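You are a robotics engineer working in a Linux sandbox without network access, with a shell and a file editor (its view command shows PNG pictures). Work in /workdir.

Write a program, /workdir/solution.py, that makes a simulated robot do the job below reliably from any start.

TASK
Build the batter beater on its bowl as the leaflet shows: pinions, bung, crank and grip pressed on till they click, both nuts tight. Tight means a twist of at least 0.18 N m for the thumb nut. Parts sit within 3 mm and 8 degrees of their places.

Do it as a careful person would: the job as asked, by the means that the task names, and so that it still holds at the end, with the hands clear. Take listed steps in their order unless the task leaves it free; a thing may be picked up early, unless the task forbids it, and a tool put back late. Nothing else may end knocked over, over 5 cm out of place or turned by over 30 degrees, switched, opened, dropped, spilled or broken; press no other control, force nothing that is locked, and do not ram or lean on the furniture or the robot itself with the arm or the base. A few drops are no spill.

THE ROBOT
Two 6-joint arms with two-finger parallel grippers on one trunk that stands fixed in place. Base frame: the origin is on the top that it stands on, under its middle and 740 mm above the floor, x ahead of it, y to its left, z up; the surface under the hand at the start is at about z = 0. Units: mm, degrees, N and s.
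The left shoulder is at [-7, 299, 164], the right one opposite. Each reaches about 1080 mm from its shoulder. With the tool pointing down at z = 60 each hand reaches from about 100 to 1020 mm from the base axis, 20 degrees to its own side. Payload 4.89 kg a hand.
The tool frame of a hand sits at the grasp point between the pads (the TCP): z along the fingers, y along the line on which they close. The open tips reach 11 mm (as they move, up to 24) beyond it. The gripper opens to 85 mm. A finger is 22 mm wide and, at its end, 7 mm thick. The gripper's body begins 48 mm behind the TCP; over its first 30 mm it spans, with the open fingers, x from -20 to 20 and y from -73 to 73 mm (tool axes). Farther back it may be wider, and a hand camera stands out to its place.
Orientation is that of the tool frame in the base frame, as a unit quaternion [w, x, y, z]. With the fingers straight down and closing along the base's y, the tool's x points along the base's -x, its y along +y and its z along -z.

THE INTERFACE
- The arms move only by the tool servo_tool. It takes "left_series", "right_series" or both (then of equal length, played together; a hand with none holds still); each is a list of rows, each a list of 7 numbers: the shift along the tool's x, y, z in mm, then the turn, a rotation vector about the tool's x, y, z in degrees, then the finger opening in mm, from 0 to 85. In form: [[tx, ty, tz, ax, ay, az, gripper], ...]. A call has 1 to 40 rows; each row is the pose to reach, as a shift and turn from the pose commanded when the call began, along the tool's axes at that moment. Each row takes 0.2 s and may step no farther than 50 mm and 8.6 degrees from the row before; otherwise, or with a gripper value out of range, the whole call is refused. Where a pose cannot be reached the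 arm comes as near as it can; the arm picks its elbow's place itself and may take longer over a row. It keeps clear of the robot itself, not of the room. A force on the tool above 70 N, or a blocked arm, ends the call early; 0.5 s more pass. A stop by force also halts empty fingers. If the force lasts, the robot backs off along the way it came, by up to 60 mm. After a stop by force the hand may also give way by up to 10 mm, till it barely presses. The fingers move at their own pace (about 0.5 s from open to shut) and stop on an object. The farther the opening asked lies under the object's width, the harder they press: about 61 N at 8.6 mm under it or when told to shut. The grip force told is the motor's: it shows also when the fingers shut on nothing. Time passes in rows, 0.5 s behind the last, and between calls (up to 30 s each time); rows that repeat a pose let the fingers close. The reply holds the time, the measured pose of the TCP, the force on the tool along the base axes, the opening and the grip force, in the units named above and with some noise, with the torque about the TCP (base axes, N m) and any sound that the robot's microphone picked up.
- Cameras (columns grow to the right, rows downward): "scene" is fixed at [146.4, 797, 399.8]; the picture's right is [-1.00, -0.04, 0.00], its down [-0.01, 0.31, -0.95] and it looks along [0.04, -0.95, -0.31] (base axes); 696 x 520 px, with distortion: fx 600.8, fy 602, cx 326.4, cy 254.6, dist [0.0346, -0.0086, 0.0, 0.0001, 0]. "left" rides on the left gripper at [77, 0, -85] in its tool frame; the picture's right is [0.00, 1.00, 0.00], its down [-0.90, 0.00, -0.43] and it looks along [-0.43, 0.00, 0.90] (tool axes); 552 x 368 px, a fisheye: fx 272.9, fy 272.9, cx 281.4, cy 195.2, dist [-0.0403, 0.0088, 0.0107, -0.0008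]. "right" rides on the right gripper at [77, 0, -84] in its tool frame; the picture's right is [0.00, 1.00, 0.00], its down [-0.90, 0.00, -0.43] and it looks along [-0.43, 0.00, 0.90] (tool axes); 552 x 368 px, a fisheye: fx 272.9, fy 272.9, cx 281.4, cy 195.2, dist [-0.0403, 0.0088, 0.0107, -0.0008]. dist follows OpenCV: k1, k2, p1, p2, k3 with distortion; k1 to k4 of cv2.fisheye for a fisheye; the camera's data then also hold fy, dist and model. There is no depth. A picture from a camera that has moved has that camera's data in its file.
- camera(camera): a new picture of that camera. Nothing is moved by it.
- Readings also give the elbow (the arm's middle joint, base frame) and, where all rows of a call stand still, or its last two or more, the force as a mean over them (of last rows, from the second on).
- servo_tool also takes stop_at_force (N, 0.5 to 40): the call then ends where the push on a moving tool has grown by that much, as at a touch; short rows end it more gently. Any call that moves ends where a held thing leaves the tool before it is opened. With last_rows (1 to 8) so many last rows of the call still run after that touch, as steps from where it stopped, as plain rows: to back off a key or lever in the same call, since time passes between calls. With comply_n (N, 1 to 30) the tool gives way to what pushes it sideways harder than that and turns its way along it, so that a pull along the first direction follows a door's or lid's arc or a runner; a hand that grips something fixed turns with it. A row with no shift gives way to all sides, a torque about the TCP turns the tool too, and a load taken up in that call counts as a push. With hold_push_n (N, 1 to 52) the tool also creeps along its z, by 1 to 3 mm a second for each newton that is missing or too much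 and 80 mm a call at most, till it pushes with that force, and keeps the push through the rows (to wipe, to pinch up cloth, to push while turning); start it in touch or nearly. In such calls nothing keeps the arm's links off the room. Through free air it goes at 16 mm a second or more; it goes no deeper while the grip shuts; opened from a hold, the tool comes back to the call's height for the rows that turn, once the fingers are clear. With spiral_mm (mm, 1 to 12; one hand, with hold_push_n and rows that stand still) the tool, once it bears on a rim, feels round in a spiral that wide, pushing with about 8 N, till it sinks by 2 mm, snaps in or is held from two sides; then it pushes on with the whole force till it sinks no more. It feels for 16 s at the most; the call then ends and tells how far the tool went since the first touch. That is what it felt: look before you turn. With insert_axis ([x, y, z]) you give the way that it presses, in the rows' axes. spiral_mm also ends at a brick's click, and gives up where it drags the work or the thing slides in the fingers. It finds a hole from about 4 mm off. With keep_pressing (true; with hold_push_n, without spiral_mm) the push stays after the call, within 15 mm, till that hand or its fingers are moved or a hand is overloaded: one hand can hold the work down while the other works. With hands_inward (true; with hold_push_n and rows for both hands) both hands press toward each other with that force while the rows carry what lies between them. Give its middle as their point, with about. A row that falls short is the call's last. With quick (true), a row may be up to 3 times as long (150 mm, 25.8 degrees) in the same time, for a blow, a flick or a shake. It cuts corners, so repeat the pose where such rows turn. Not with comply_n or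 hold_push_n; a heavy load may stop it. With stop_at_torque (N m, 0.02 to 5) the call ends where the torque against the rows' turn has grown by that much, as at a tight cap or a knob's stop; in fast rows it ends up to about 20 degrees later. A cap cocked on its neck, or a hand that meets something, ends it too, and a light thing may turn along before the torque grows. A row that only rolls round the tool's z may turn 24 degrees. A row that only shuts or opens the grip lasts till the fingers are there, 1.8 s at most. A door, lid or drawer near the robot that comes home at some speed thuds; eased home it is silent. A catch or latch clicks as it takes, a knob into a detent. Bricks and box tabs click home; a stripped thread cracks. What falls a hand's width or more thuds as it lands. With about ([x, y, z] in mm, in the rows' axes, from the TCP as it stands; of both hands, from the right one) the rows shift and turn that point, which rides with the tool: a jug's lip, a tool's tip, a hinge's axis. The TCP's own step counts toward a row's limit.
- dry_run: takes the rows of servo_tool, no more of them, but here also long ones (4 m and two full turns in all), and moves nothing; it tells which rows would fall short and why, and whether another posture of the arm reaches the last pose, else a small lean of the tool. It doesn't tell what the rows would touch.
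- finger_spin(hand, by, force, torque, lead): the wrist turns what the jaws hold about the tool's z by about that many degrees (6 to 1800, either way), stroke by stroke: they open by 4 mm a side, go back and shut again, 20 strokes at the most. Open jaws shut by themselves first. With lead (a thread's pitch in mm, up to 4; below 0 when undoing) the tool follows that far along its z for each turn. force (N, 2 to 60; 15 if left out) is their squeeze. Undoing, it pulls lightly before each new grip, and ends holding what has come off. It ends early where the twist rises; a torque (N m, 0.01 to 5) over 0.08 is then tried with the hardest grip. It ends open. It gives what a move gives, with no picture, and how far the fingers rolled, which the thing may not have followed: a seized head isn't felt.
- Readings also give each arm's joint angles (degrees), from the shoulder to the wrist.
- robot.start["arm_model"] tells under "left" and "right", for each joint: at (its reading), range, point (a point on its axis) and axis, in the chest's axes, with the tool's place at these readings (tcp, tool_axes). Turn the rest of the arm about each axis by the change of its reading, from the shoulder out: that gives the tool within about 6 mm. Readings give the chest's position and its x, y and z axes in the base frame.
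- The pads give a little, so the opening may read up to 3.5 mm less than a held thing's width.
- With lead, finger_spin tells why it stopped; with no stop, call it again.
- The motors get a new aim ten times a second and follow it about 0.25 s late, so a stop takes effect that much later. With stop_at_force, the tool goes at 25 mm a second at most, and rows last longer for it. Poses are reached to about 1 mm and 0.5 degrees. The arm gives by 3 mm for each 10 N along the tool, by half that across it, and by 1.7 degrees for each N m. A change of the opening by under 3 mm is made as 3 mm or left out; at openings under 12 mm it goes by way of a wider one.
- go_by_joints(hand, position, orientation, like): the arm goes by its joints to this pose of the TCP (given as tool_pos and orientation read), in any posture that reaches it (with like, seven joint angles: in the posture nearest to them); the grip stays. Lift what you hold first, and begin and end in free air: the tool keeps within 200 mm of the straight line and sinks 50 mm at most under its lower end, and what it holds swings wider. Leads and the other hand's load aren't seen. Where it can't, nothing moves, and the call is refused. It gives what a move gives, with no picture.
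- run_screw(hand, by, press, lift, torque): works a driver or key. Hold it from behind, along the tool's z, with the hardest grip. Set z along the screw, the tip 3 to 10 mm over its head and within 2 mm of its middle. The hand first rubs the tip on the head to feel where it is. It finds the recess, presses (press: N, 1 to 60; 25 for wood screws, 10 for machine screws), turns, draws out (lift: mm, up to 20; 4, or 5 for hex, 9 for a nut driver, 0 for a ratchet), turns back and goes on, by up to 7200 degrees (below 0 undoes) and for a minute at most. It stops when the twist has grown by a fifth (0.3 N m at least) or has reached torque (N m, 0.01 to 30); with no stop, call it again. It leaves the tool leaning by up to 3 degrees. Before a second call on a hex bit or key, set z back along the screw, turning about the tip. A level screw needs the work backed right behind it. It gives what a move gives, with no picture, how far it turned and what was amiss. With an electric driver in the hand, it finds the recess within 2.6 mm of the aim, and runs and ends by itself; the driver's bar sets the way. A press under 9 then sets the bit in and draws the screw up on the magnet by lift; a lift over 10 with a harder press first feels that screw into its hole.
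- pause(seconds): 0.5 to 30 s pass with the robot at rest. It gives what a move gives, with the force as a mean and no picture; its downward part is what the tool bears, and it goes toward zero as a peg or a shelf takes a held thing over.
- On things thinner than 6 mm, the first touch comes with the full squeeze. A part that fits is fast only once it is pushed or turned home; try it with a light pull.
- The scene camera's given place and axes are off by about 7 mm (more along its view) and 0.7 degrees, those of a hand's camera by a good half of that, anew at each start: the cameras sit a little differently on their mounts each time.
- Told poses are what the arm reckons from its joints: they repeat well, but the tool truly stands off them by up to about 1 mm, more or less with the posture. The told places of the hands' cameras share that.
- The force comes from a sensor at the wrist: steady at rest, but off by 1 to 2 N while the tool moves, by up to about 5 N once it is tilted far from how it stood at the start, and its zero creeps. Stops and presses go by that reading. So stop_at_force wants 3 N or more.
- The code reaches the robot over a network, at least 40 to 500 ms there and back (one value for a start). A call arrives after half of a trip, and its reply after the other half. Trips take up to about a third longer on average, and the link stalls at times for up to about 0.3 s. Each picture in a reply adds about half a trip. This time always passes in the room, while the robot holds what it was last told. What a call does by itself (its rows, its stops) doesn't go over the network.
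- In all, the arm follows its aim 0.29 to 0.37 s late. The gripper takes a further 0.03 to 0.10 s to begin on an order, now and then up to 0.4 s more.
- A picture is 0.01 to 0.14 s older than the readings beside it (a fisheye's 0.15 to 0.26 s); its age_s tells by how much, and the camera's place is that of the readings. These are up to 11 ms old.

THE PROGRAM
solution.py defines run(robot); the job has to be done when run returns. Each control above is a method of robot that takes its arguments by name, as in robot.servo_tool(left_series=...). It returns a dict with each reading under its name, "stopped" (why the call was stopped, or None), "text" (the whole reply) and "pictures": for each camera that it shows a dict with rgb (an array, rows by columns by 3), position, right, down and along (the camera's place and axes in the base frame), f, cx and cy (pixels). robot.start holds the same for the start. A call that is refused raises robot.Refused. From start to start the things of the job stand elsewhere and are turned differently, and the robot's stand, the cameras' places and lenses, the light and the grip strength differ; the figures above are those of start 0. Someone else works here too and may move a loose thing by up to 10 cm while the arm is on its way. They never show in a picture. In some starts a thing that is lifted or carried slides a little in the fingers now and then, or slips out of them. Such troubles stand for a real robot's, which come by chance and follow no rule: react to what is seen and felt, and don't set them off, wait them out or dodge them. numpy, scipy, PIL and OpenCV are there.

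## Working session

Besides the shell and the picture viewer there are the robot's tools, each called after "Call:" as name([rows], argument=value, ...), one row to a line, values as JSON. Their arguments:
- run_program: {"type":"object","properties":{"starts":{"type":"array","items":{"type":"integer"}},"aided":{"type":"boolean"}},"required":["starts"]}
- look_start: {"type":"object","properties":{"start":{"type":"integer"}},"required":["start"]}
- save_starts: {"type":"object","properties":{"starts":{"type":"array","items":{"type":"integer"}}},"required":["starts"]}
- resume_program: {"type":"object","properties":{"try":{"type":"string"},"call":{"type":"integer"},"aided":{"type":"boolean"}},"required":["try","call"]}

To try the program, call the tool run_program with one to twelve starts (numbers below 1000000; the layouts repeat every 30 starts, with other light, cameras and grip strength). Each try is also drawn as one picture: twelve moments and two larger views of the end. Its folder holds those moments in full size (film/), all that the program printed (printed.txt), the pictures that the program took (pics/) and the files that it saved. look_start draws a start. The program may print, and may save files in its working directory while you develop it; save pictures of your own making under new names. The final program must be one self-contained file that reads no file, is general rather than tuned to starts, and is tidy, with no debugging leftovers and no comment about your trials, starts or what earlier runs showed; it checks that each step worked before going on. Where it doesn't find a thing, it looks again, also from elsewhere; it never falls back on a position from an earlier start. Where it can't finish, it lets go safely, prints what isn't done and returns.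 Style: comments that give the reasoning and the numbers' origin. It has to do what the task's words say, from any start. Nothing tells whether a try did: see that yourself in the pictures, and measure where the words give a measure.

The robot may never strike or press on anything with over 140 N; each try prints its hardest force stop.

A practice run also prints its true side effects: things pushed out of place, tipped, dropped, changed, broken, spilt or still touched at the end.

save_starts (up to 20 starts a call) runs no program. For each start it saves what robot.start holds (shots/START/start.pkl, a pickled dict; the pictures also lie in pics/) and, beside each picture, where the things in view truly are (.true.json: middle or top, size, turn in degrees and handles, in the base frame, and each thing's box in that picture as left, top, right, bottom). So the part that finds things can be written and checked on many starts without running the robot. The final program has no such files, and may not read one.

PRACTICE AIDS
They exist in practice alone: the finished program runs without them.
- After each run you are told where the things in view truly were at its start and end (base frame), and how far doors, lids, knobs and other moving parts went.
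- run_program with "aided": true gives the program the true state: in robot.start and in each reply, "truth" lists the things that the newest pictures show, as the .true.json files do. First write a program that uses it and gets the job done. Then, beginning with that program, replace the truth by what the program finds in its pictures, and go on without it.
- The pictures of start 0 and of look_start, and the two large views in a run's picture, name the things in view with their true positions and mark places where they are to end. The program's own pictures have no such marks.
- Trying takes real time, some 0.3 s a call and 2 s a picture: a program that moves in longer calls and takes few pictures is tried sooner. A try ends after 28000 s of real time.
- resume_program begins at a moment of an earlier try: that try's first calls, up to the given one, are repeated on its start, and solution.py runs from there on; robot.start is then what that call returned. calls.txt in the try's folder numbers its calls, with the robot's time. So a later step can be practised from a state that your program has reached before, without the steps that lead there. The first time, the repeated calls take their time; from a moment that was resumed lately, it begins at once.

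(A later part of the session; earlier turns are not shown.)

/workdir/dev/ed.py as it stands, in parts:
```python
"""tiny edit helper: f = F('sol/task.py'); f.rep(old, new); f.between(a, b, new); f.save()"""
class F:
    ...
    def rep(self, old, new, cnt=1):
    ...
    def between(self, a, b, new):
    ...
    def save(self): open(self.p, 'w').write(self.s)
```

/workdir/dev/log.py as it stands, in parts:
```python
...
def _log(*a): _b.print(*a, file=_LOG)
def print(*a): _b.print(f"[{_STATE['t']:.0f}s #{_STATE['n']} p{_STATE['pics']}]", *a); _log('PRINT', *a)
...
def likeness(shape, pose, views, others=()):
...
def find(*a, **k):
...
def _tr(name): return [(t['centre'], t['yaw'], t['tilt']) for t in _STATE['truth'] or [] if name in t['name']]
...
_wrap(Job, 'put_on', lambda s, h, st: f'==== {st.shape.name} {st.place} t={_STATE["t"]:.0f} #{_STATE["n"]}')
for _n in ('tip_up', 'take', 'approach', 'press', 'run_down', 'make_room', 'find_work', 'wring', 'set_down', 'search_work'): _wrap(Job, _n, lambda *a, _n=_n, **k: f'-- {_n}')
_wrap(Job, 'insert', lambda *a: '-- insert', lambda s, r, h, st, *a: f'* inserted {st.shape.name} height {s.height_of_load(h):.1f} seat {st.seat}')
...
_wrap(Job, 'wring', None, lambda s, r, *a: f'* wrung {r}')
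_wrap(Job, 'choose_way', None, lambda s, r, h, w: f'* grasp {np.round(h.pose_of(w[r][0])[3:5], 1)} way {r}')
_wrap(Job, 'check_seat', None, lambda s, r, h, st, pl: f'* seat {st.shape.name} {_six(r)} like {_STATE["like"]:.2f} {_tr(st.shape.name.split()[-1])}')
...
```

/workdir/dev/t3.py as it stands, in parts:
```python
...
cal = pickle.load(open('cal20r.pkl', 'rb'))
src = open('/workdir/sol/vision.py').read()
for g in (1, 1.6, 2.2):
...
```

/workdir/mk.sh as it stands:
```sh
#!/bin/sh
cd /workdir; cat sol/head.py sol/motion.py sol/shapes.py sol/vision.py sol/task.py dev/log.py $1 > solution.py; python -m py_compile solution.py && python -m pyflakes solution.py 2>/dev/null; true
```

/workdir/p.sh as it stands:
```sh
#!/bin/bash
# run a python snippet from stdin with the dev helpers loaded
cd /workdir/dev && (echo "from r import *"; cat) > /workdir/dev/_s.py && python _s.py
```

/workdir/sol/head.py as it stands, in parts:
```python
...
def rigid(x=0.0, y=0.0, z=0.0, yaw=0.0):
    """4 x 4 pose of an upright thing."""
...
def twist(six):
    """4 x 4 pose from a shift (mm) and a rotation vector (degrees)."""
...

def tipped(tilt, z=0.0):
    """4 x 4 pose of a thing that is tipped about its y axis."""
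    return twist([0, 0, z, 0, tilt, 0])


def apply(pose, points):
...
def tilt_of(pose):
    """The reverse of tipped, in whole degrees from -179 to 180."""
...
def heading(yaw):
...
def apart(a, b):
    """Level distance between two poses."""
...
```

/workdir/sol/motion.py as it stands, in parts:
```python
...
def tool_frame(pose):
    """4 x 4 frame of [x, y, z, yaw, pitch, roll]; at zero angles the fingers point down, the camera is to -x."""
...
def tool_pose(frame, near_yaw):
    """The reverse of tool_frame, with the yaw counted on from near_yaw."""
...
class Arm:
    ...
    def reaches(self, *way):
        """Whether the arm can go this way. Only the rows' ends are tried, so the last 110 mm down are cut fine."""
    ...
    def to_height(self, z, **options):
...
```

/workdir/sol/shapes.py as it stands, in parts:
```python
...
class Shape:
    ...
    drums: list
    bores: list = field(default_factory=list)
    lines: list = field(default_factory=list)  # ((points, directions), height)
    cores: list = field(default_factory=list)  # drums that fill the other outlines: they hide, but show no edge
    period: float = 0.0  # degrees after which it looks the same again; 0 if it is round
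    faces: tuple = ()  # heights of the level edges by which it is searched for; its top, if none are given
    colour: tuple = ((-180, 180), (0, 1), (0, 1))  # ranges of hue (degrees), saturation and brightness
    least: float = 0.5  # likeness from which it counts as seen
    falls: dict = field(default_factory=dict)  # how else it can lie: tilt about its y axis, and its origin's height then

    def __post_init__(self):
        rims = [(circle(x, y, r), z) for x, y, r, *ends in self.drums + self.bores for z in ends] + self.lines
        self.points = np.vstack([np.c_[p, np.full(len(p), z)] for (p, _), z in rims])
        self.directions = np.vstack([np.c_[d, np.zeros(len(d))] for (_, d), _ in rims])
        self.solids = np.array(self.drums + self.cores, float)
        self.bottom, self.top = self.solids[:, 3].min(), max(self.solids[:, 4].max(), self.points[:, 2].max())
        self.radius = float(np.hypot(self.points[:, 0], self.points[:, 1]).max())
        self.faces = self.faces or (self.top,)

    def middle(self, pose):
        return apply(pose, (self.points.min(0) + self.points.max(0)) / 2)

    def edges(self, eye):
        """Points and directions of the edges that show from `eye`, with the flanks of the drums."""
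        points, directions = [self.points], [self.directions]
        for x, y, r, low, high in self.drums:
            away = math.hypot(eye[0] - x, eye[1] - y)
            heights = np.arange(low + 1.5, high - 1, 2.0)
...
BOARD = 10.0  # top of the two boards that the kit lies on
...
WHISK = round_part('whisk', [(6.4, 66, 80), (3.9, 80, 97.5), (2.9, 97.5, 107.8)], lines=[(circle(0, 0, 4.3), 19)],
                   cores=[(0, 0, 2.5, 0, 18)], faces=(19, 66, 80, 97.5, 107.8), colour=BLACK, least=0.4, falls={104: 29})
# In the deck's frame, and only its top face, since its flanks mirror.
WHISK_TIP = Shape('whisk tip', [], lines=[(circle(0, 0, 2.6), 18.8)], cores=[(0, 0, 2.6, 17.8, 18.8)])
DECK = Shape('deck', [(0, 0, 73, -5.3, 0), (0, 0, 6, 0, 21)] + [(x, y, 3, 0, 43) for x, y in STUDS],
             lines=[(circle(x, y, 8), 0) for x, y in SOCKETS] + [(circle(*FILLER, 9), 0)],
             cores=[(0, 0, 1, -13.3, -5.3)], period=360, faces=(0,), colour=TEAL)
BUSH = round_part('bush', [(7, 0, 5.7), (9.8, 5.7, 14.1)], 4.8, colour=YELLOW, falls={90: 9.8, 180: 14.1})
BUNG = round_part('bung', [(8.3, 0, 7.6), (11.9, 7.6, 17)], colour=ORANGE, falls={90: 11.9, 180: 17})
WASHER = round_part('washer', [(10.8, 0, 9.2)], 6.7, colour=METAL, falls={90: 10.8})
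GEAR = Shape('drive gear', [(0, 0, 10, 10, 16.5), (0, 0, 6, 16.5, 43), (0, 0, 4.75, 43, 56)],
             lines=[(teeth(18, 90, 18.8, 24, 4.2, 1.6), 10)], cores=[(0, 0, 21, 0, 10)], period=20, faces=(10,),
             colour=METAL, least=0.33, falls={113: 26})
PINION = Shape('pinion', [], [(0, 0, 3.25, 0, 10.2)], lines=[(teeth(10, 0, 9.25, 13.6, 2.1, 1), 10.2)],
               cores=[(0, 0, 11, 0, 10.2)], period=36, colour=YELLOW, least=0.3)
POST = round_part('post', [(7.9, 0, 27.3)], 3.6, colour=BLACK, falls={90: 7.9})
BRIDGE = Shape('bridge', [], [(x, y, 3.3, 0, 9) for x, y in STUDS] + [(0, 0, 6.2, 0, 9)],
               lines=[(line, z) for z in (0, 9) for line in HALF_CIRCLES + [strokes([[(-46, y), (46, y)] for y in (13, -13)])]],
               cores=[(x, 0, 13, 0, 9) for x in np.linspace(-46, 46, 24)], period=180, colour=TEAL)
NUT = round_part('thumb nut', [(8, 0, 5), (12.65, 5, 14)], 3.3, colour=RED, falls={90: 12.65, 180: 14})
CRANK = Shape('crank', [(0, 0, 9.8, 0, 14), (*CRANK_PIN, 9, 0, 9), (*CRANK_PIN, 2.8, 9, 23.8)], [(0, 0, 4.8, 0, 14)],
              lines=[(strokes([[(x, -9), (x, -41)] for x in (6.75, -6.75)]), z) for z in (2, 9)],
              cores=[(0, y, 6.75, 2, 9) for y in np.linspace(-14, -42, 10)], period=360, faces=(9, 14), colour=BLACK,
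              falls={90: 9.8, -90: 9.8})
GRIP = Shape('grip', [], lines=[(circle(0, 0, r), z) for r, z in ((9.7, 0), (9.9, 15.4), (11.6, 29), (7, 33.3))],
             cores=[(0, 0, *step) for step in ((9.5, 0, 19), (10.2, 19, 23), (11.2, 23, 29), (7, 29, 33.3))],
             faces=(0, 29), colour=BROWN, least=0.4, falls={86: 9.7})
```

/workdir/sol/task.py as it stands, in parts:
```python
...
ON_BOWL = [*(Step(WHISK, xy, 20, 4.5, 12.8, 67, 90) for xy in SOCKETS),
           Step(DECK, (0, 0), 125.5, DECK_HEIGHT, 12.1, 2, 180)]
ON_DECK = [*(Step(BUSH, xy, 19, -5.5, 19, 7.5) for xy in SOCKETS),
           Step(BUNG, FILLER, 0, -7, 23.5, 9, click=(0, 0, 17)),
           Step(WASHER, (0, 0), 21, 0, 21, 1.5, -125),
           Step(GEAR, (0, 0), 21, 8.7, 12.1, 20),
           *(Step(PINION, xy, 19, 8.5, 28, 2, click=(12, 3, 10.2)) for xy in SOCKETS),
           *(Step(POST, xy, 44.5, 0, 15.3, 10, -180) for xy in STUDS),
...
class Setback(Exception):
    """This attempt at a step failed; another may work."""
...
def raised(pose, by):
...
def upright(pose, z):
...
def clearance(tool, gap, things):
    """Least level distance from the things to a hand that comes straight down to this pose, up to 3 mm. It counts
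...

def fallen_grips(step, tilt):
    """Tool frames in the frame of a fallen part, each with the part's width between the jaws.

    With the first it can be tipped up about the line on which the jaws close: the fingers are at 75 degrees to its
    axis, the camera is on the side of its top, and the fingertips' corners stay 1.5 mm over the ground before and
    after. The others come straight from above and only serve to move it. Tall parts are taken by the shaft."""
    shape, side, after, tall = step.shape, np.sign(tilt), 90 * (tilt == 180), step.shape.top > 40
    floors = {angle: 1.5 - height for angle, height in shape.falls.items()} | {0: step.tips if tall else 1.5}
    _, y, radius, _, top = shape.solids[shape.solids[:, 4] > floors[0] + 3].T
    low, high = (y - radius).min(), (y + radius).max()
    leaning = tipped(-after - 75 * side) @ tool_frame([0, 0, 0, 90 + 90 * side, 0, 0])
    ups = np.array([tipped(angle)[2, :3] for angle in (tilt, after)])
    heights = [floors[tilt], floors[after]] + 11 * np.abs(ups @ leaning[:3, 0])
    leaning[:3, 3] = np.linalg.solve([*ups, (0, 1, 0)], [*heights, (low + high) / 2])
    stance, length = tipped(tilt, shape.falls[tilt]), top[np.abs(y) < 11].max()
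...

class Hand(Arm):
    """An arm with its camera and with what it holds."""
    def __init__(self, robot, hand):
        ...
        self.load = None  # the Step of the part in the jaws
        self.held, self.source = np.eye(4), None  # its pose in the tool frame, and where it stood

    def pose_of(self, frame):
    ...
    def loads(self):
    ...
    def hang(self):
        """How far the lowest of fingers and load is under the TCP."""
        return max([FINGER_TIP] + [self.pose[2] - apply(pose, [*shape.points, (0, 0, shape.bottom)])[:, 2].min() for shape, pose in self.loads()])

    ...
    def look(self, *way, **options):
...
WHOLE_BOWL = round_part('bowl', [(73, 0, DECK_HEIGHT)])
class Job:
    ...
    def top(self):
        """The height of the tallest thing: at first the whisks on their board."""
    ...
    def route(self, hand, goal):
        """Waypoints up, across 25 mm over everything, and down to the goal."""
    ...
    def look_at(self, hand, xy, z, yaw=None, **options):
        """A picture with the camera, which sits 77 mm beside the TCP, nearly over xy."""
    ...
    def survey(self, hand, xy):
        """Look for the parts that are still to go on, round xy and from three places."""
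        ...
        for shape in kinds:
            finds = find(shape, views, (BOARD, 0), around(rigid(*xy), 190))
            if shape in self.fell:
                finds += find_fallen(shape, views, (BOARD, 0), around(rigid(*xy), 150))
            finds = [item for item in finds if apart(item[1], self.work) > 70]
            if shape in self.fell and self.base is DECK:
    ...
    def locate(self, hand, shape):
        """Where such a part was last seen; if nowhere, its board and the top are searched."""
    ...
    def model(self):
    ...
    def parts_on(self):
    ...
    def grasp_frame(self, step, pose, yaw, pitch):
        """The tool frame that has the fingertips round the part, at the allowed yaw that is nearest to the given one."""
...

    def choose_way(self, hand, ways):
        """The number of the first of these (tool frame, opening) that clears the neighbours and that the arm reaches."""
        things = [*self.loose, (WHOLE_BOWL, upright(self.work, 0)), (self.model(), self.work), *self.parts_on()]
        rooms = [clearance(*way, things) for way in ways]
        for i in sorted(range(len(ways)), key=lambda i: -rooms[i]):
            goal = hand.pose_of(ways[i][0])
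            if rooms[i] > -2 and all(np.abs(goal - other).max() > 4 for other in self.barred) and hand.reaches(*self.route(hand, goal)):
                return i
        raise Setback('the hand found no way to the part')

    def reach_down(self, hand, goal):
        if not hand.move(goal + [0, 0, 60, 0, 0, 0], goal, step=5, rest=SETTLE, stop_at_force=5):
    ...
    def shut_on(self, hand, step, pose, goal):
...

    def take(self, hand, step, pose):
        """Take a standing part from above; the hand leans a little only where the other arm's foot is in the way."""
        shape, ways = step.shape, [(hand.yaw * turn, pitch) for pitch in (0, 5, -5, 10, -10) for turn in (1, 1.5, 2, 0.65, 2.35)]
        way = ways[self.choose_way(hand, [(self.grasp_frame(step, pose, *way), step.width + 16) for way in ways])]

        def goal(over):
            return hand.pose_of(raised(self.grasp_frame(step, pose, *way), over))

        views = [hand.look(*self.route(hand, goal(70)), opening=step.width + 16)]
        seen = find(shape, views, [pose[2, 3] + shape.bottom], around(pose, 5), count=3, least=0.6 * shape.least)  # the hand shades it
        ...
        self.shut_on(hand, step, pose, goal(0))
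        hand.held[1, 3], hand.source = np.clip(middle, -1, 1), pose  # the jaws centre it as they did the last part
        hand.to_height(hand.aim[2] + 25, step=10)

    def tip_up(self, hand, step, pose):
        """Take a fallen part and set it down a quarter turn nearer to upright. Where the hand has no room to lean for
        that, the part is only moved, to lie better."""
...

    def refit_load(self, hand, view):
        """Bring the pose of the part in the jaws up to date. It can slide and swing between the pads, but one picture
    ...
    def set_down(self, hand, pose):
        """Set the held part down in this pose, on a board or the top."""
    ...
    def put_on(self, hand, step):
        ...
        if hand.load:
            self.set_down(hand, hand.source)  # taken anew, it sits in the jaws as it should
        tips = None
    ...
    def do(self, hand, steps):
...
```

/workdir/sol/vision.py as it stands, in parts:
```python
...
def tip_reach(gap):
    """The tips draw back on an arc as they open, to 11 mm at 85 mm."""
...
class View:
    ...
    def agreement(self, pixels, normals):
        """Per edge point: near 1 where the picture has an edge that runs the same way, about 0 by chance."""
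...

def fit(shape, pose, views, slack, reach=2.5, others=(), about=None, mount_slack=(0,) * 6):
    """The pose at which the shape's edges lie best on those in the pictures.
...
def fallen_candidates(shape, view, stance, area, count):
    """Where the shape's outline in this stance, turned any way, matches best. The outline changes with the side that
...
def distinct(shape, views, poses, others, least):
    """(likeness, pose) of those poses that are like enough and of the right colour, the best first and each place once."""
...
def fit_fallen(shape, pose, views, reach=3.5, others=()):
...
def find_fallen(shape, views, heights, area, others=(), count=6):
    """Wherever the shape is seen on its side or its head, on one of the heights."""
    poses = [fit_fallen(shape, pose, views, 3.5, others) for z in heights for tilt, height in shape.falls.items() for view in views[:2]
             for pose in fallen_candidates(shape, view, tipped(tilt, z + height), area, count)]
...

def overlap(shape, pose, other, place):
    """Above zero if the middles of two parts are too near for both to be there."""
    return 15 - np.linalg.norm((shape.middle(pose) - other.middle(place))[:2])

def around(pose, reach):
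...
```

View /workdir/m.png

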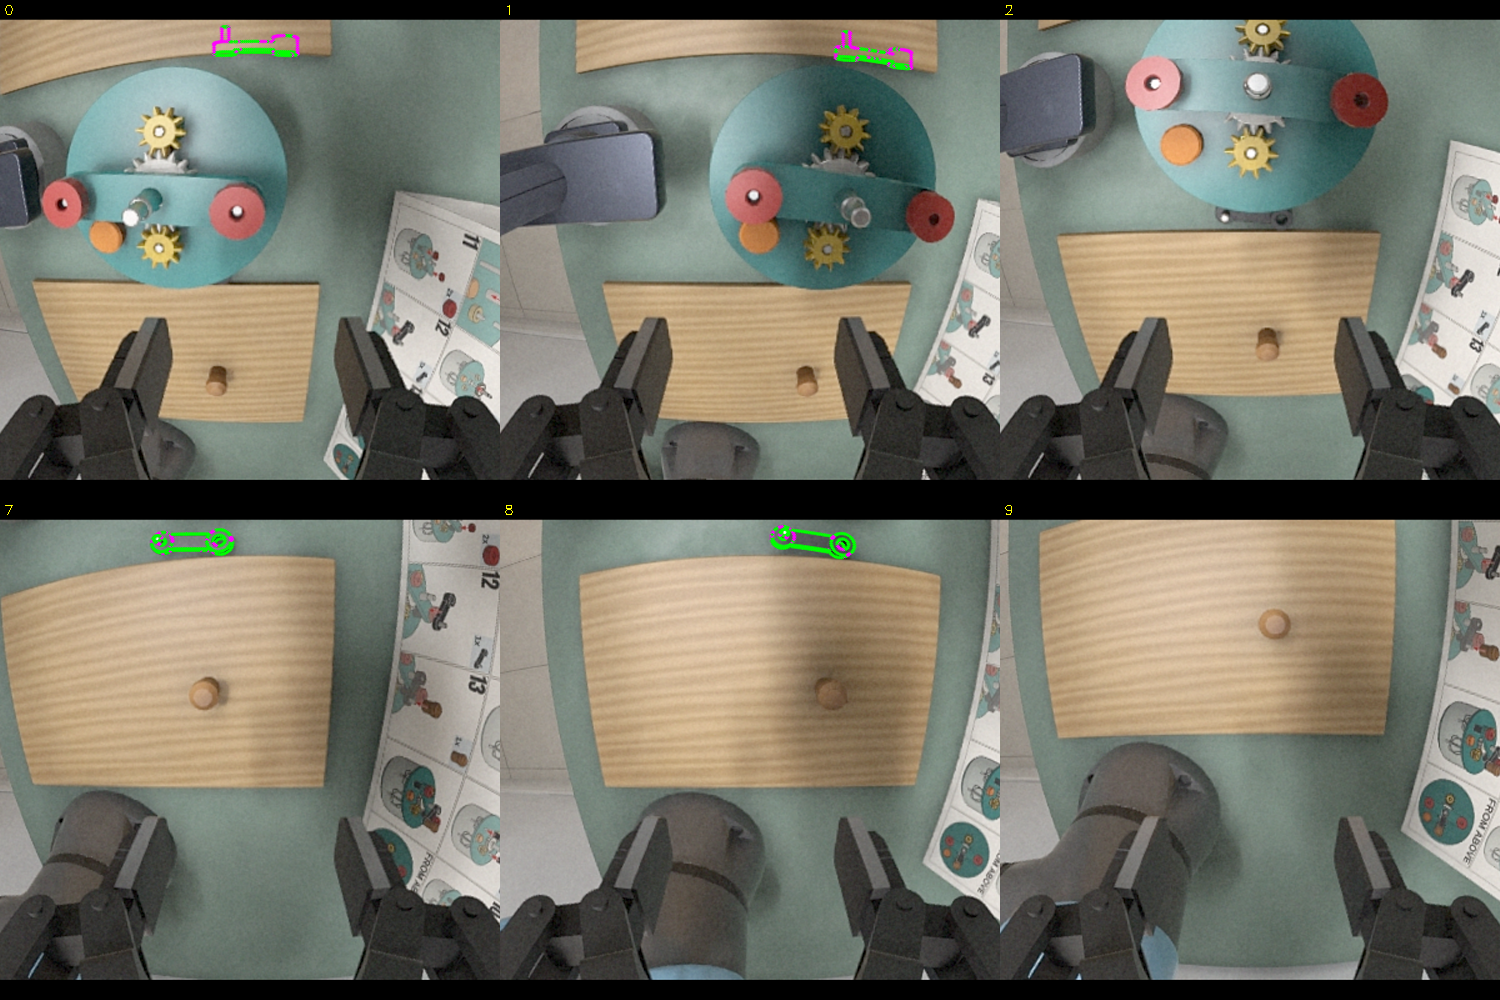

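```bash
cd /workdir/dev && python - <<'E'
from ed import F
f=F('sol/shapes.py')
f.rep("    falls: dict = field(default_factory=dict)  # how else it can lie: tilt about its y axis, and its origin's height then\n","    falls: tuple = ()  # how else it can lie, as tilts about its y axis\n    cage: tuple = None  # radius and height at which wires, too thin to count as edges, hold it off the ground\n")
f.rep('''        self.faces = self.faces or (self.top,)
''','''        self.faces = self.faces or (self.top,)

    def lowest(self, pose):
        wires = [(*(self.cage[0] * heading(a)), self.cage[1]) for a in range(0, 360, 30)] if self.cage else []
        return apply(pose, [*self.points, *wires, (0, 0, self.bottom)])[:, 2].min()

    def stance(self, tilt):
        """Its pose on the ground at z = 0, tipped by so much."""
        return rigid(z=-self.lowest(tipped(tilt))) @ tipped(tilt)
''')
f.rep("least=0.4, falls={104: 29})","least=0.4,\n                   falls=(104,), cage=(21, 35))")
for a,b in (("{90: 9.8, 180: 14.1}","(90, 180)"),("{90: 11.9, 180: 17}","(90, 180)"),("{90: 10.8}","(90,)"),("{113: 26}","(113,)"),("{90: 7.9}","(90,)"),("{90: 12.65, 180: 14}","(90, 180)"),("{90: 9.8, -90: 9.8}","(90, -90)"),("{86: 9.7}","(86,)")): f.rep(a,b)
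f.save()
f=F('sol/head.py')
f.rep("def tipped(tilt, z=0.0):","def tipped(tilt):").rep("twist([0, 0, z, 0, tilt, 0])","twist([0, 0, 0, 0, tilt, 0])").save()
f=F('sol/vision.py')
f.rep('''def fit(shape, pose''','''def least_likeness(shape, pose, views, others=()):
    """The likeness of those edges that run the way in which it is least. A board's side matches only one way."""
    ways = np.array([heading(angle) for angle in range(0, 180, 15)])
    total, count = 0.0, 10
    for view in views:
        _, pixels, normals = view.edges(shape, pose, others)
        if len(pixels):
            weights = (normals @ ways.T) ** 4
            total, count = total + view.agreement(pixels, normals) @ weights, count + weights.sum(0)
    return np.min(total / count)


def fit(shape, pose''')
f.between("    poses = [fit_fallen(","\n\ndef overlap",'''    poses = [fit_fallen(shape, pose, views, 3.5, others) for z, tilt, view in itertools.product(heights, shape.falls, views)
             for pose in fallen_candidates(shape, view, rigid(z=z) @ shape.stance(tilt), area, count)]
    poses = [pose for pose in poses if least_likeness(shape, pose, views, others) > 0.4 * shape.least]
    return distinct(shape, views, poses, others, 0.8 * shape.least)
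''')
f.save()
f=F('sol/task.py')
f.between('def fallen_grips(', 'class Hand(Arm)', '''def rescue_grips(step, tilt):
    """Tool frames in the frame of a stray part, each with the part's width between the jaws.

    With the first a fallen part can be tipped up about the line on which the jaws close: the fingers are at 75 degrees
    to its axis, the camera is on the side of its top, and the fingertips' corners stay 1.5 mm over the ground before
    and after. The others only serve to move it. Tall parts are taken by the shaft."""
    shape, side, after, tall = step.shape, np.sign(tilt), 90 * (tilt == 180), step.shape.top > 40
    stance, foot = shape.stance(tilt), step.tips if tall else 1.5
    _, y, z = shape.points[shape.points[:, 2] > foot + 3].T
    spot, width, length = np.array([0, (y.min() + y.max()) / 2, 0]), np.ptp(y), z[np.abs(y) < 11].max()
    floors = {angle: 1.5 - shape.stance(angle)[2, 3] for angle in (tilt, after)} | {0: foot}
    grips = []
    if tilt:
        grip = tipped(-after - 75 * side) @ tool_frame([0, 0, 0, 90 + 90 * side, 0, 0])
        ups = np.array([tipped(angle)[2, :3] for angle in (tilt, after)])
        heights = [floors[tilt], floors[after]] + 11 * np.abs(ups @ grip[:3, 0])
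        spot = grip[:3, 3] = np.linalg.solve([*ups, (0, 1, 0)], [*heights, spot[1]])
        grips.append((grip, width))
    holds = [(apply(stance, spot)[:2], yaw, width) for yaw in (0, 180)]
    holds += [((side * length / 2, 0), yaw, length) for yaw in (90, 270) if 0 < abs(tilt) < 180 and not tall]
    for lean, (xy, yaw, width) in itertools.product((0, 15, 30), holds):
        # Leaning, the tips' lower corner is kept as high as before, and brought nearer to the part's middle.
        tips = [*(xy - 0.25 * lean * heading(yaw)), floors[tilt] + stance[2, 3] + 0.19 * lean, yaw, -lean, 0]
        grips.append((np.linalg.inv(stance) @ tool_frame(tips), width))
    return [(grip @ rigid(z=-tip_reach(width)), width) for grip, width in grips]


''')
f.rep("[self.pose[2] - apply(pose, [*shape.points, (0, 0, shape.bottom)])[:, 2].min() for shape, pose in self.loads()]","[self.pose[2] - shape.lowest(pose) for shape, pose in self.loads()]")
f.rep('''            finds = find(shape, views, (BOARD, 0), around(rigid(*xy), 190))
            if shape in self.fell:
                finds += find_fallen(shape, views, (BOARD, 0), around(rigid(*xy), 150))
            finds = [item for item in finds if apart(item[1], self.work) > 70]''','''            finds = find(shape, views, (BOARD, 0), around(rigid(*xy), 190), work)
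            if shape in self.fell:
                finds += find_fallen(shape, views, (BOARD, 0), around(rigid(*xy), 150), work)
            finds = [item for item in finds if apart(item[1], self.work) > 50]''')
f.between('    def choose_way(','    def reach_down(','''    def choose_way(self, hand, ways):
        """The first of these (tool frame, opening, ...) that clears the neighbours and that the arm reaches, if any."""
        things = [*self.loose, (WHOLE_BOWL, upright(self.work, 0)), (self.model(), self.work), *self.parts_on()]
        for room, way in sorted(((clearance(*way[:2], things), way) for way in ways), key=lambda item: -item[0]):
            goal = hand.pose_of(way[0])
            if room > -2 and all(np.abs(goal - other).max() > 4 for other in self.barred) and hand.reaches(*self.route(hand, goal)):
                return way
        return None

''')
f.between('    def take(','        def goal(over)','''    def take(self, hand, step, pose):
        """Take a standing part from above; the hand leans a little only where the other arm's foot is in the way.
        False if the part stands where it can't be taken so."""
        shape, angles = step.shape, [(hand.yaw * turn, pitch) for pitch in (0, 5, -5, 10, -10) for turn in (1, 1.5, 2, 0.65, 2.35)]
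        way = self.choose_way(hand, [(self.grasp_frame(step, pose, *both), step.width + 16, *both) for both in angles])
        if way is None:
            return False

''')
f.rep("self.grasp_frame(step, pose, *way), over","self.grasp_frame(step, pose, *way[2:]), over")
f.rep('''        hand.to_height(hand.aim[2] + 25, step=10)

''','''        hand.to_height(hand.aim[2] + 25, step=10)
        return True

''')
f.between('    def tip_up(', '    def refit_load(', '''    def rescue(self, hand, step, pose):
        """Take a stray part and set it down at a free place, a quarter turn nearer to upright if it has fallen over
        and the hand has room to lean for that."""
        shape, tilt = step.shape, tilt_of(pose)
        grips, ground = rescue_grips(step, tilt), shape.lowest(pose)
        poses = [pose @ rigid(yaw=yaw) for yaw in range(0, 360, 360 if tilt % 180 else int(shape.period or 30))]
        way = self.choose_way(hand, [(pose @ grip, width + 16, pose, grip, width) for grip, width in grips for pose in poses])
        if way is None:
            raise Setback(f'the hand found no way to the {shape.name}')
        frame, opening, pose, grip, width = way
        views = [hand.look(*self.route(hand, hand.pose_of(raised(frame, 70))), opening=min(opening, 85))]
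        pose = fit_fallen(shape, pose, views, 5)
        if likeness(shape, pose, views) < 0.6 * shape.least:
            raise Setback(f'the {shape.name} was no longer there')
        self.reach_down(hand, hand.pose_of(pose @ grip))
        pose = fit_fallen(shape, pose, views + [hand.view()])
        self.shut_on(hand, replace(step, width=width), pose, hand.pose_of(pose @ grip))
        hand.to_height(self.top() + 25 + hand.hang(), step=20)
        # Let go 15 degrees short of its new stance, a part falls into it by itself; a whisk needs its stand.
        tipping = tilt and grip is grips[0][0]
        stance = shape.stance(90 * (tilt == 180) + 15 * np.sign(tilt) * (shape is not WHISK) if tipping else tilt)
        spots = [hand.source] * (shape is not WHISK or tipping) + [(*shape.middle(pose)[:2], ground)] * (shape is not WHISK or not tipping)
        next_grip = stance @ (grips[0][0] if tilt else tool_frame([0, 0, 0, step.yaw, 0, 0]))
        yaws = sorted(range(0, 360, 30), key=lambda yaw: abs(hand.pose_of(rigid(yaw=yaw) @ next_grip)[3] - hand.yaw))
        places = [rigid(*spot, yaw) @ stance for spot in spots if spot is not None for yaw in yaws]
        way = self.choose_way(hand, [(place @ np.linalg.inv(hand.held), width + 8, place) for place in places])
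        pose = pose if way is None else way[2]
        self.fell[shape] = pose[:2, 3]
        self.set_down(hand, pose)

    def fetch(self, hand, step):
        """Find the part and take it. After anything unforeseen, all loose parts are looked for anew."""
        for _ in range(4):
            pose = self.locate(hand, step.shape)
            self.loose = [item for item in self.loose if item[1] is not pose]
            try:
                if not tilt_of(pose) and self.take(hand, step, pose):
                    return
                self.rescue(hand, step, pose)
            except Setback:
                self.loose = []
                hand.to_height(hand.aim[2] + 45, step=15)
                raise
        raise Setback(f'the {step.shape.name} did not stay on its foot')

''')
f.rep("hand.held[1, 3], hand.source = np.clip(middle, -1, 1), pose  # the jaws centre it as they did the last part","hand.held[1, 3], hand.origin = np.clip(middle, -1, 1), pose  # the jaws centre it as they did the last part\n        if shape not in self.fell:\n            hand.source = (*pose[:2, 3], shape.lowest(pose))")
f.rep("self.set_down(hand, hand.source)","self.set_down(hand, hand.origin)",2)
f.rep("self.held, self.source = np.eye(4), None  # its pose in the tool frame, and where it stood","self.held, self.origin = np.eye(4), None  # its pose in the tool frame, and where it was taken\n        self.source = None  # a place on the board that the hand has cleared")
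f.save()
f=F('sol/task.py'); f.s=f.s.replace('hand.source','hand.free_place').replace('self.source','self.free_place'); f.save()
f=F('dev/log.py')
f.rep("'tip_up'","'rescue'").rep("f'* grasp {np.round(h.pose_of(w[r][0])[3:5], 1)} way {r}'","f'* grasp {np.round(h.pose_of(r[0])[3:5], 1)} open {r[1]:.0f}' if r else '* no way'")
f.save()
E
cd /workdir; ./p.sh <<'E'
ST={s.shape:s for s in ON_BOWL+ON_DECK}
for sh in (BUSH,GEAR,CRANK,WHISK,PINION,BRIDGE,DECK,GRIP):
  for b in (0,*sh.falls):
    G=rescue_grips(ST[sh],b)
    for k in (0,len(G)-1):
        g,w=G[k]; T=sh.stance(b)@g; r=tip_reach(w)
        print(sh.name,b,k,round(w,1),tool_pose(T,0)[3:5].round(), round(apply(T,[(11,0,r),(-11,0,r)])[:,2].min(),1), apply(g,[0,0,r]).round(1),end=' || ')
    print()
for run,ns,xy in ((33,(0,1,2),(174,-7)),(32,(0,1,2),(225,-113)),(32,(9,10,11),(225,-113))):
    V=[rv(run,36,n) for n in ns]; t=time.time(); W=[(V[0].model,V[0].work)]
    print([(round(float(s),2),round(float(least_likeness(CRANK,p,V,W)),2),CRANK.middle(p).round(),tilt_of(p)) for s,p in find_fallen(CRANK,V,(10,0),around(rigid(*xy),150),W)+find(CRANK,V,(10,0),around(rigid(*xy),190),W)],time.time()-t)
V=[rv(33,36,n) for n in (0,1,2)]; p=rigid(252.6,84.6,0,-90)@CRANK.stance(-90); print(likeness(CRANK,p,V),least_likeness(CRANK,p,V))
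E
```

```text
bush 0 0 19.6 [ 0. -0.] 1.5 [0.  0.  1.5] || bush 0 5 19.6 [-180.  -30.] 1.7 [ 7.5 -0.   7.2] || 
bush 90 0 19.6 [-180.   15.] 1.5 [ 5.5  0.  12.1] || bush 90 12 14.1 [-90. -30.] 1.7 [2.6 7.5 7. ] || 
bush 180 0 19.6 [-180.   15.] 1.5 [-2.3  0.   9.8] || bush 180 6 19.6 [-180.  -30.] 1.7 [-9.8 -0.   6.9] || 
drive gear 0 0 12.0 [ 0. -0.] 20.0 [ 0.  0. 20.] || drive gear 0 5 12.0 [-180.  -30.] 20.2 [ 7.5 -0.  25.7] || 
drive gear 113 0 12.0 [-180.   38.] 1.5 [ 6.5  0.  30.6] || drive gear 113 6 12.0 [-180.  -30.] 1.7 [ 4.6 -0.  37.9] || 
crank 0 0 67.1 [ 0. -0.] 1.5 [  0.  -23.8   1.5] || crank 0 5 67.1 [-180.  -30.] 1.7 [  7.5 -23.8   7.2] || 
crank 90 0 67.1 [-180.   15.] 1.5 [  5.5 -23.8  12.1] || crank 90 12 14.0 [-90. -30.] 1.7 [2.6 7.5 7. ] || 
crank -90 0 67.1 [ 0. 15.] 1.5 [ -5.4 -23.8  12.1] || crank -90 12 14.0 [-90. -30.] 1.7 [-2.6  7.5  7. ] || 
whisk 0 0 12.8 [ 0. -0.] 67.0 [ 0.  0. 67.] || whisk 0 5 12.8 [-180.  -30.] 67.2 [ 7.5 -0.  72.7] || 
whisk 104 0 12.8 [-180.   29.] 1.5 [ 3.4  0.  77.6] || whisk 104 6 12.8 [-180.  -30.] 1.7 [ 1.2 -0.  84.8] || 
pinion 0 0 25.9 [ 0. -0.] 1.5 [0.  0.  1.5] || pinion 0 5 25.9 [-180.  -30.] 1.7 [ 7.5 -0.   7.2] || 
bridge 0 0 26.0 [ 0. -0.] 1.5 [0.  0.  1.5] || bridge 0 5 26.0 [-180.  -30.] 1.7 [ 7.5 -0.   7.2] || 
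deck 0 0 12.0 [ 0. -0.] 15.3 [0. 0. 2.] || deck 0 5 12.0 [-180.  -30.] 15.5 [ 7.5 -0.   7.7] || 
grip 0 0 23.1 [ 0. -0.] 1.5 [0.  0.  1.5] || grip 0 5 23.1 [-180.  -30.] 1.7 [ 7.5 -0.   7.2] || 
grip 86 0 23.1 [-180.   11.] 1.5 [ 6.9  0.  12.1] || grip 86 12 33.3 [-90. -30.] 1.7 [ 3.6  7.5 16.4] || 
[] 19.91066312789917
[(0.49, 0.42, array([ 306., -116.,   10.]), -90)] 19.310362815856934
[(0.46, 0.39, array([ 317., -101.,   10.]), -90)] 19.715413331985474
0.4377042 -0.27173081724189285
```

```bash
cd /workdir; python dev/resume.py 31 36 118 <<'E'
left.free_place = (258.6, -179.8, 10)
job.fell[CRANK] = left.pose[:2]
job.do(left, ON_DECK[-2:])
job.look_at(left, job.work[:2, 3], 300, opening=60)
E
```

```text
picture was call 546
```

Call:
resume_program(try="031_start36", call=549, aided=true)

```text
start 36: the program ran to its end; ended at 1143 s after 52 calls; force stops 0; side effects: none; picture: runs/034_start36/film.png
truly, at the start (base frame, mm): whisking bowl middle [173.0, -4.0, 44.0], turned -91.0 degrees; wire whisk head middle [192.0, 245.0, 64.0], turned -90.0 degrees; wire whisk head middle [192.0, 155.0, 64.0], turned -90.0 degrees; gear deck middle [52.0, 200.0, 39.0], turned -90.0 degrees; beater bush middle [5.0, -164.0, 17.0], turned -90.0 degrees; bridge post middle [121.0, -164.0, 24.0], turned -90.0 degrees; beater bush middle [5.0, -230.0, 17.0], turned -90.0 degrees; bridge post middle [121.0, -230.0, 24.0], turned -90.0 degrees; gear washer middle [121.0, -296.0, 15.0], turned -90.0 degrees; drive gear middle [188.0, -168.0, 38.0], turned -90.0 degrees; gear bridge middle [262.0, 200.0, 15.0], turned 0.0 degrees; small pinion middle [63.0, -164.0, 15.0], turned -90.0 degrees; thumb nut middle [5.0, -296.0, 17.0], turned -90.0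 degrees; small pinion middle [63.0, -230.0, 15.0], turned -90.0 degrees; thumb nut middle [63.0, -296.0, 17.0], turned -90.0 degrees; beater crank middle [258.0, -204.0, 22.0], turned -90.0 degrees
truly, at the end (base frame, mm): whisking bowl middle [175.0, -10.0, 44.0], turned -96.0 degrees; wire whisk head middle [178.0, 25.0, 59.0], turned -96.0 degrees; gear deck middle [175.0, -9.0, 109.0], turned -95.0 degrees; beater bush middle [178.0, 25.0, 95.0], turned -4.0 degrees; bridge post middle [129.0, -4.0, 106.0], turned 174.0 degrees; bridge post middle [221.0, -12.0, 106.0], turned 175.0 degrees; drive gear middle [175.0, -9.0, 130.0], turned -93.0 degrees; gear bridge middle [175.0, -9.0, 124.0], turned -95.0 degrees; small pinion middle [178.0, 25.0, 107.0], turned -98.0 degrees; thumb nut middle [221.0, -13.0, 136.0], turned -116.0 degrees; small pinion middle [172.0, -43.0, 107.0], turned -96.0 degrees; thumb nut middle [129.0, -5.0, 136.0], turned -116.0 degrees; beater crank middle [174.0, -34.0, 157.0], turned -93.0 degrees; crank grip middle [172.0, -58.0, 170.0], turned -95.0 degrees; filler bung middle [132.0, -38.0, 96.0], turned -95.0 degrees; parts board middle [130.0, -230.0, 5.0], turned -90.0 degrees
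```

```bash
cd /workdir && grep -v "opening': 60}\|  pic" runs/034_start36/log.txt | cut -c1-170 | head -60
```

```text
==== crank (0, 0) t=0 #0
* survey crank [260.4, -168.2, 10.0] -9 t0 | grip [185.4, -238.2, 10.0] 0 t0
-- take
  dry every row is in reach
* grasp [-98.8  -0. ] open 35
  l 1068s #8 [260.2, -167.8, 106.4, -98.8, -0.2, -0.1] err [-0.2, 0.4, 0.4, 0.1, -0.2, -0.1] F [0.2, -0.7, 1.1] Mz 0.0 gap 34.7 0.1 {'opening': 35.2}  
  l 1073s #10 [260.7, -168.8, 36.2, -98.8, -0.2, -0.1] err [-0.1, 0.4, 0.2, -0.0, -0.2, -0.1] F [-0.7, -0.1, 1.0] Mz 0.01 gap 34.7 0.1 {'stop_at_force': 5}  
  l 1075s #12 [260.7, -168.9, 37.1, -98.8, -0.0, 0.3] err [-0.1, -0.1, -0.0, 0.3, -0.0, 0.3] F [0.0, -0.2, 0.7] Mz 0.0 gap 19.3 60.9   
  l 1077s #13 [260.7, -168.4, 62.0, -98.8, -0.0, 0.3] err [-0.1, 0.4, -0.1] F [-0.1, 0.2, -0.3] Mz -0.01 gap 19.3 60.7   
-- approach
  l 1080s #14 [173.4, -6.2, 209.7, -92.5, 0.1, 0.2] err [-0.5, 0.2, -0.1, 0.2, 0.0, -0.1] F [-0.5, -0.6, 0.4] Mz 0.0 gap 18.8 60.6   
* held [-0.49, 0.27, -26.52, 4.0, 0.31, -90.04] like 0.65
* work True [175.23, -9.08, 93.87, -0.03, -0.12, -4.92] like 0.70 [([175.0, -9.0, 109.0], -95.0, 0)]
  l 1083s #16 [174.8, -7.5, 190.3, -95.0, 3.9, 0.6] err [-0.6, -0.8, 0.3, -0.2, -0.1, 0.1] F [0.1, -0.2, 0.8] Mz 0.02 gap 18.8 60.5 {'stop_at_force': 5}  
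* held [-0.49, 0.11, -26.6, 4.0, 0.31, -90.18] like 0.65
* work True [175.33, -9.26, 93.75, -0.04, -0.09, -5.02] like 0.70 [([175.0, -9.0, 109.0], -95.0, 0)]
-- insert
  l 1085s #18 [174.7, -7.3, 188.1, -95.0, 3.9, 0.6] err [-0.7, -0.5, 0.2, -0.2, -0.1, 0.2] F [0.5, -0.5, 0.9] Mz 0.01 gap 18.8 60.2 {'stop_at_force': 5}  
  l 1086s #19 [175.4, -6.7, 188.2, -95.0, 3.1, 1.2] err [0.0, 0.1, 0.3, -0.1, 0.1, -0.3] F [0.2, -0.9, 1.4] Mz 0.01 gap 18.8 60.3   
  lined [0. 0.] miss [0.39 0.58] z 67.7
  l 1089s #20 [175.1, -7.8, 174.3, -95.0, 3.4, 1.2] err [-0.3, -1.0, 7.3] F [-0.6, -0.8, 1.6] Mz 0.01 gap 18.8 61.0 {'stop_at_force': 4} {'stopped in row 1': 'force'} STO
* inserted crank height 54.0 seat 52.5
  l 1091s #21 [174.8, -6.4, 189.3, -95.0, 3.2, 1.4] err [-0.6, 0.6, 0.0] F [0.2, -0.3, 0.0] Mz -0.01 gap 26.9 0.1   
  l 1092s #22 [172.3, -31.7, 228.5, -94.9, -0.0, 0.3] err [-0.9, 0.2, -0.5, -0.0, -0.0, 0.3] F [-0.5, -0.2, 0.5] Mz 0.0 gap 26.9 0.1   
* work True [174.98, -8.78, 93.85, 0.14, -0.03, -5.0] like 0.70 [([175.0, -9.0, 109.0], -95.0, 0)]
* seat crank [-0.02, 0.25, 54.32, 0.0, 0.0, 0.41] like 0.65 [([173.0, -32.0, 159.0], -95.0, 0), ([185.0, -238.0, 27.0], -90.0, 0)]
-- press
  l 1094s #24 [174.7, -9.3, 196.6, -94.9, -0.0, 0.2] err [-0.2, -0.3, 0.3, 0.1, -0.0, 0.2] F [-0.5, -0.1, 1.0] Mz 0.02 gap 12.0 0.0 {'opening': 12}  
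  l 1097s #25 [174.6, -8.9, 185.4, -94.9, -0.0, 0.2] err [-0.3, 0.1, 4.1] F [0.3, 0.0, 1.8] Mz 0.0 gap 12.0 0.1 {'stop_at_force': 4} {'stopped in row 8': 'force'} STOP
  l 1099s #26 [174.8, -10.1, 185.1, -94.9, 0.2, 0.3] err [] F [-0.2, 1.8, 20.4] Mz 0.01 gap 12.0 0.0 {'hold_push_n': 20}  
  l 1101s #27 [175.5, -10.2, 184.0, -94.9, 0.3, 0.3] err [] F [-3.3, 3.4, 35.2] Mz 0.02 gap 12.3 2.4 {'hold_push_n': 35} {'heard': 'snap'} 
  l 1102s #28 [174.4, -9.2, 188.3, -94.9, -0.0, 0.2] err [-0.5, -0.2, -0.7] F [0.3, 0.0, -0.1] Mz 0.0 gap 12.0 0.1   
==== grip (0, -48.3) t=1102 #28
-- take
  dry every row is in reach
* grasp [-90.  -0.] open 40
  l 1106s #30 [185.3, -238.0, 117.6, -90.0, -0.1, -0.1] err [-0.1, 0.2, -0.4, -0.0, -0.1, -0.1] F [-0.5, -0.6, 1.1] Mz 0.02 gap 40.0 0.0 {'opening': 39.6}  
  l 1110s #32 [185.5, -238.5, 48.0, -90.0, -0.1, -0.1] err [-0.0, 0.2, 0.0, -0.0, -0.1, -0.1] F [0.0, 0.4, 0.7] Mz 0.02 gap 40.0 0.0 {'stop_at_force': 5}  
  l 1112s #34 [185.4, -238.7, 49.1, -90.0, -0.1, -0.1] err [-0.2, -0.4, 0.1, -0.0, -0.1, -0.1] F [-0.5, -0.2, 1.6] Mz 0.01 gap 23.5 60.4   
  l 1114s #35 [185.4, -238.4, 73.9, -90.0, -0.1, -0.1] err [-0.2, -0.1, -0.1] F [-0.4, -0.8, -0.1] Mz -0.01 gap 23.5 60.5   
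-- approach
  l 1117s #36 [170.6, -57.4, 233.0, -94.8, 0.1, -0.1] err [-0.2, 0.2, -0.3, 0.2, 0.3, -0.0] F [-0.5, -1.2, 0.2] Mz -0.01 gap 23.5 60.7   
* held [0.31, -0.16, -37.43, -0.03, -0.06, -90.0] like 0.54
* work True [175.23, -9.18, 93.78, 0.07, -0.19, -5.01] like 0.68 [([175.0, -9.0, 109.0], -95.0, 0)]
* turned [0.1, 0.06, 53.02, 0.12, -0.55, 1.69]
  l 1120s #38 [171.7, -57.9, 212.4, -94.9, 0.1, -0.1] err [-0.0, -0.1, -0.1, 0.1, 0.2, -0.2] F [-0.3, -0.8, 1.2] Mz 0.0 gap 23.5 61.1 {'stop_at_force': 5}  
* held [0.31, 0.09, -37.78, -0.03, -0.06, -90.0] like 0.52
* work True [175.09, -9.24, 93.85, 0.03, -0.12, -4.96] like 0.66 [([175.0, -9.0, 109.0], -95.0, 0)]
-- insert
  l 1122s #40 [171.7, -57.9, 210.7, -94.9, 0.1, -0.1] err [-0.3, -0.1, -0.2, 0.0, 0.1, -0.1] F [-0.5, -1.0, 0.9] Mz -0.01 gap 23.5 61.1 {'stop_at_force': 5}  
  l 1124s #41 [171.5, -57.8, 210.5, -94.9, -0.7, 0.6] err [-0.5, 0.0, -0.4, 0.0, -0.3, -0.1] F [0.3, -0.4, 0.9] Mz 0.0 gap 23.5 60.5   
  lined [  1.3  -48.28] miss [-0.18  0.38] z 79.3
  l 1126s #42 [171.2, -58.5, 194.4, -94.8, -0.4, 0.7] err [-0.8, -0.7, 6.9] F [0.1, -1.0, 2.6] Mz 0.0 gap 23.5 60.4 {'stop_at_force': 4} {'stopped in row 1': 'force'} STO
* inserted grip height 62.8 seat 61
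  l 1128s #43 [171.7, -57.5, 209.2, -94.8, -0.5, 0.6] err [-0.3, 0.3, -0.2] F [0.1, -0.4, 0.1] Mz 0.0 gap 31.1 0.1   
  l 1130s #44 [169.8, -82.8, 246.6, -94.8, 0.1, -0.1] err [-0.0, -0.1, -0.5, 0.2, 0.1, -0.1] F [0.2, 0.4, 0.6] Mz -0.01 gap 31.1 0.0   
* work True [175.22, -8.75, 93.81, 0.08, -0.09, -4.86] like 0.65 [([175.0, -9.0, 109.0], -95.0, 0)]
* seat grip [1.5, -48.79, 63.03, 0.0, 0.0, -0.0] like 0.68 [([172.0, -58.0, 172.0], -95.0, 1)]
-- press
  l 1132s #46 [172.2, -57.3, 224.0, -94.8, 0.1, -0.1] err [-0.0, -0.2, -0.0, 0.1, 0.1, -0.1] F [0.1, -0.1, 1.0] Mz 0.01 gap 0.0 47.0 {'opening': 0}  
```

```bash
cd /workdir; grep -n -m1 -A8 "==== bush" runs/031_start41/log.txt | cut -c1-150; grep -m2 "survey" runs/031_start41/log.txt | tail -1 | cut -c1-600
```

```text
159:==== bush (0, 34) t=192 #106
160--- take
161-  l 197s #107 [185.3, -249.5, 215.0, -90.2, 0.1, -0.1] err [0.3, 0.5, 0.0, -0.2, 0.1, -0.1] F [-0.2, 1.1, 0.1] Mz 0.01 gap 60.5 0.0 {'opening': 60
162-  pic p036 #108
163-  l 198s #109 [130.1, -304.8, 214.9, -90.2, 0.1, -0.1] err [0.1, 0.2, -0.1, -0.2, 0.1, -0.1] F [-0.1, 0.8, -0.2] Mz 0.01 gap 60.5 0.1 {'opening': 
164-  pic p037 #110
165-  l 200s #111 [85.0, -249.9, 214.9, -90.2, 0.1, -0.1] err [0.0, 0.1, -0.1, -0.2, 0.1, -0.1] F [0.0, 0.3, -0.2] Mz -0.01 gap 60.5 0.0 {'opening': 6
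166-  pic p038 #112
167-* survey post [120.0, -228.6, 10.0] 0 0.86 | post [119.9, -162.5, 10.0] 0 0.85 | thumb nut [3.9, -294.7, 10.0] 0 0.84 | thumb nut [61.9, -294.6, 1
* survey post [120.0, -228.6, 10.0] 0 0.86 | post [119.9, -162.5, 10.0] 0 0.85 | thumb nut [3.9, -294.7, 10.0] 0 0.84 | thumb nut [61.9, -294.6, 10.0] 0 0.83 | washer [120.1, -294.4, 10.0] 0 0.82 | bush [3.7, -228.7, 10.0] 0 0.79 | bush [3.6, -162.8, 10.0] 0 0.78 | bung [184.0, -296.1, 10.0] 0 0.74 | crank [257.5, -178.2, 10.0] -1 0.74 | pinion [61.7, -162.5, 10.0] 0 0.60 | drive gear [187.0, -166.2, 10.0] 0 0.59 | pinion [61.9, -228.6, 10.0] 0 0.58 | grip [184.2, -236.6, 10.0] 0 0.75
```

```bash
cd /workdir; cat > dev/knock.txt <<'E'
ST = {s.shape: s for s in ON_BOWL + ON_DECK}
def lay(hand, shape, lean, xy=None, ground=10, yaw=None, drop=3):
    job.fetch(hand, ST[shape]); home = hand.origin
    xy = home[:2, 3] if xy is None else xy
    pose = tool_frame([0, 0, 0, hand.yaw if yaw is None else yaw, -lean, 0]) @ hand.held
    pose = rigid(*(xy - shape.middle(pose)[:2]), ground + drop - shape.lowest(pose)) @ pose
    hand.to_height(job.top() + 25 + hand.hang())
    job.set_down(hand, pose); job.fell[shape] = np.array(xy)
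    return home
def again(hand, shape, home):
    _log('==== test', shape.name)
    others = [i for i, s in enumerate(job.to_do) if s.shape is shape]
    try:
        for _ in range(4):
            job.survey(hand, job.fell[shape])
            _log('TRUTH', _tr(shape.name.split()[-1]))
            # keep only the stray one of this kind
            stray = [it for it in job.loose if it[0] is shape and (tilt_of(it[1]) or apart(it[1], rigid(*job.fell[shape])) < 30)]
            job.loose = stray + [it for it in job.loose if not any(it is s for s in stray)]
            if not stray: print(shape.name, 'NOT FOUND'); return
            pose = job.loose.pop(0)[1]
            try:
                if not tilt_of(pose) and job.take(hand, ST[shape], pose):
                    job.set_down(hand, home); print(shape.name, 'ok'); return
                job.rescue(hand, ST[shape], pose)
            except Setback as e:
                print(shape.name, e); hand.to_height(hand.aim[2] + 45)
        print(shape.name, 'gave up')
    finally:
        job.fell.pop(shape); job.loose = []
E
(cat dev/knock.txt; cat <<'E'
for shape, lean in ((POST, 55), (GRIP, 55), (BUSH, 62), (NUT, 65), (CRANK, 70), (BUNG, 62), (GEAR, 80)):
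    try:
        again(left, shape, lay(left, shape, lean, yaw=-180 if shape is CRANK and 0 else None))
    except (Setback, Trouble) as e:
        print('scratch', shape.name, e)
E
) | python dev/resume.py 31 41 36
```

```text
picture was call 108
```

Call:
resume_program(try="031_start41", call=106, aided=true)

```text
start 41: the program ran to its end; ended at 1185 s after 649 calls; force stops 0; side effects: none; picture: runs/035_start41/film.png
truly, at the start (base frame, mm): whisking bowl middle [139.0, -16.0, 44.0], turned -92.0 degrees; wire whisk head middle [193.0, 244.0, 64.0], turned -91.0 degrees; wire whisk head middle [191.0, 154.0, 64.0], turned -91.0 degrees; gear deck middle [52.0, 201.0, 39.0], turned -91.0 degrees; beater bush middle [5.0, -164.0, 17.0], turned -90.0 degrees; bridge post middle [121.0, -164.0, 24.0], turned -90.0 degrees; beater bush middle [5.0, -230.0, 17.0], turned -90.0 degrees; bridge post middle [121.0, -230.0, 24.0], turned -90.0 degrees; gear washer middle [121.0, -296.0, 15.0], turned -90.0 degrees; drive gear middle [188.0, -168.0, 38.0], turned -90.0 degrees; gear bridge middle [262.0, 198.0, 15.0], turned -1.0 degrees; small pinion middle [63.0, -164.0, 15.0], turned -90.0 degrees; thumb nut middle [5.0, -296.0, 17.0], turned -90.0 degrees; small pinion middle [63.0, -230.0, 15.0], turned -90.0 degrees; thumb nut middle [63.0, -296.0, 17.0], turned -90.0 degrees; beater crank middle [258.0, -204.0, 22.0], turned -90.0 degrees
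truly, at the end (base frame, mm): whisking bowl middle [168.0, -14.0, 44.0], turned -95.0 degrees; wire whisk head middle [165.0, -47.0, 59.0], turned -95.0 degrees; wire whisk head middle [170.0, 20.0, 59.0], turned -96.0 degrees; gear deck middle [167.0, -13.0, 109.0], turned -95.0 degrees; beater bush middle [-2.0, -163.0, 17.0], turned -11.0 degrees; bridge post middle [121.0, -164.0, 24.0], turned -90.0 degrees; beater bush middle [5.0, -230.0, 17.0], turned -90.0 degrees; bridge post middle [120.0, -231.0, 24.0], turned -155.0 degrees; gear washer middle [121.0, -296.0, 15.0], turned -90.0 degrees; drive gear middle [185.0, -103.0, 33.0], turned -88.0 degrees; gear bridge middle [262.0, 198.0, 15.0], turned -1.0 degrees; small pinion middle [63.0, -164.0, 15.0], turned -90.0 degrees; thumb nut middle [5.0, -297.0, 17.0], turned 114.0 degrees; small pinion middle [63.0, -230.0, 15.0], turned -90.0 degrees; thumb nut middle [63.0, -296.0, 17.0], turned -90.0 degrees; beater crank middle [259.0, -146.0, 22.0], turned -91.0 degrees
[369s #112 p15] post ok
[466s #184 p23] grip NOT FOUND
[721s #374 p33] bush ok
[834s #454 p42] thumb nut the fingers met something on their way down
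[865s #465 p46] thumb nut the fingers met something on their way down
[976s #536 p56] thumb nut ok
[1022s #562 p64] crank NOT FOUND
[1090s #579 p71] scratch bung the fingers met something on their way down
[1185s #649 p79] drive gear NOT FOUND
```

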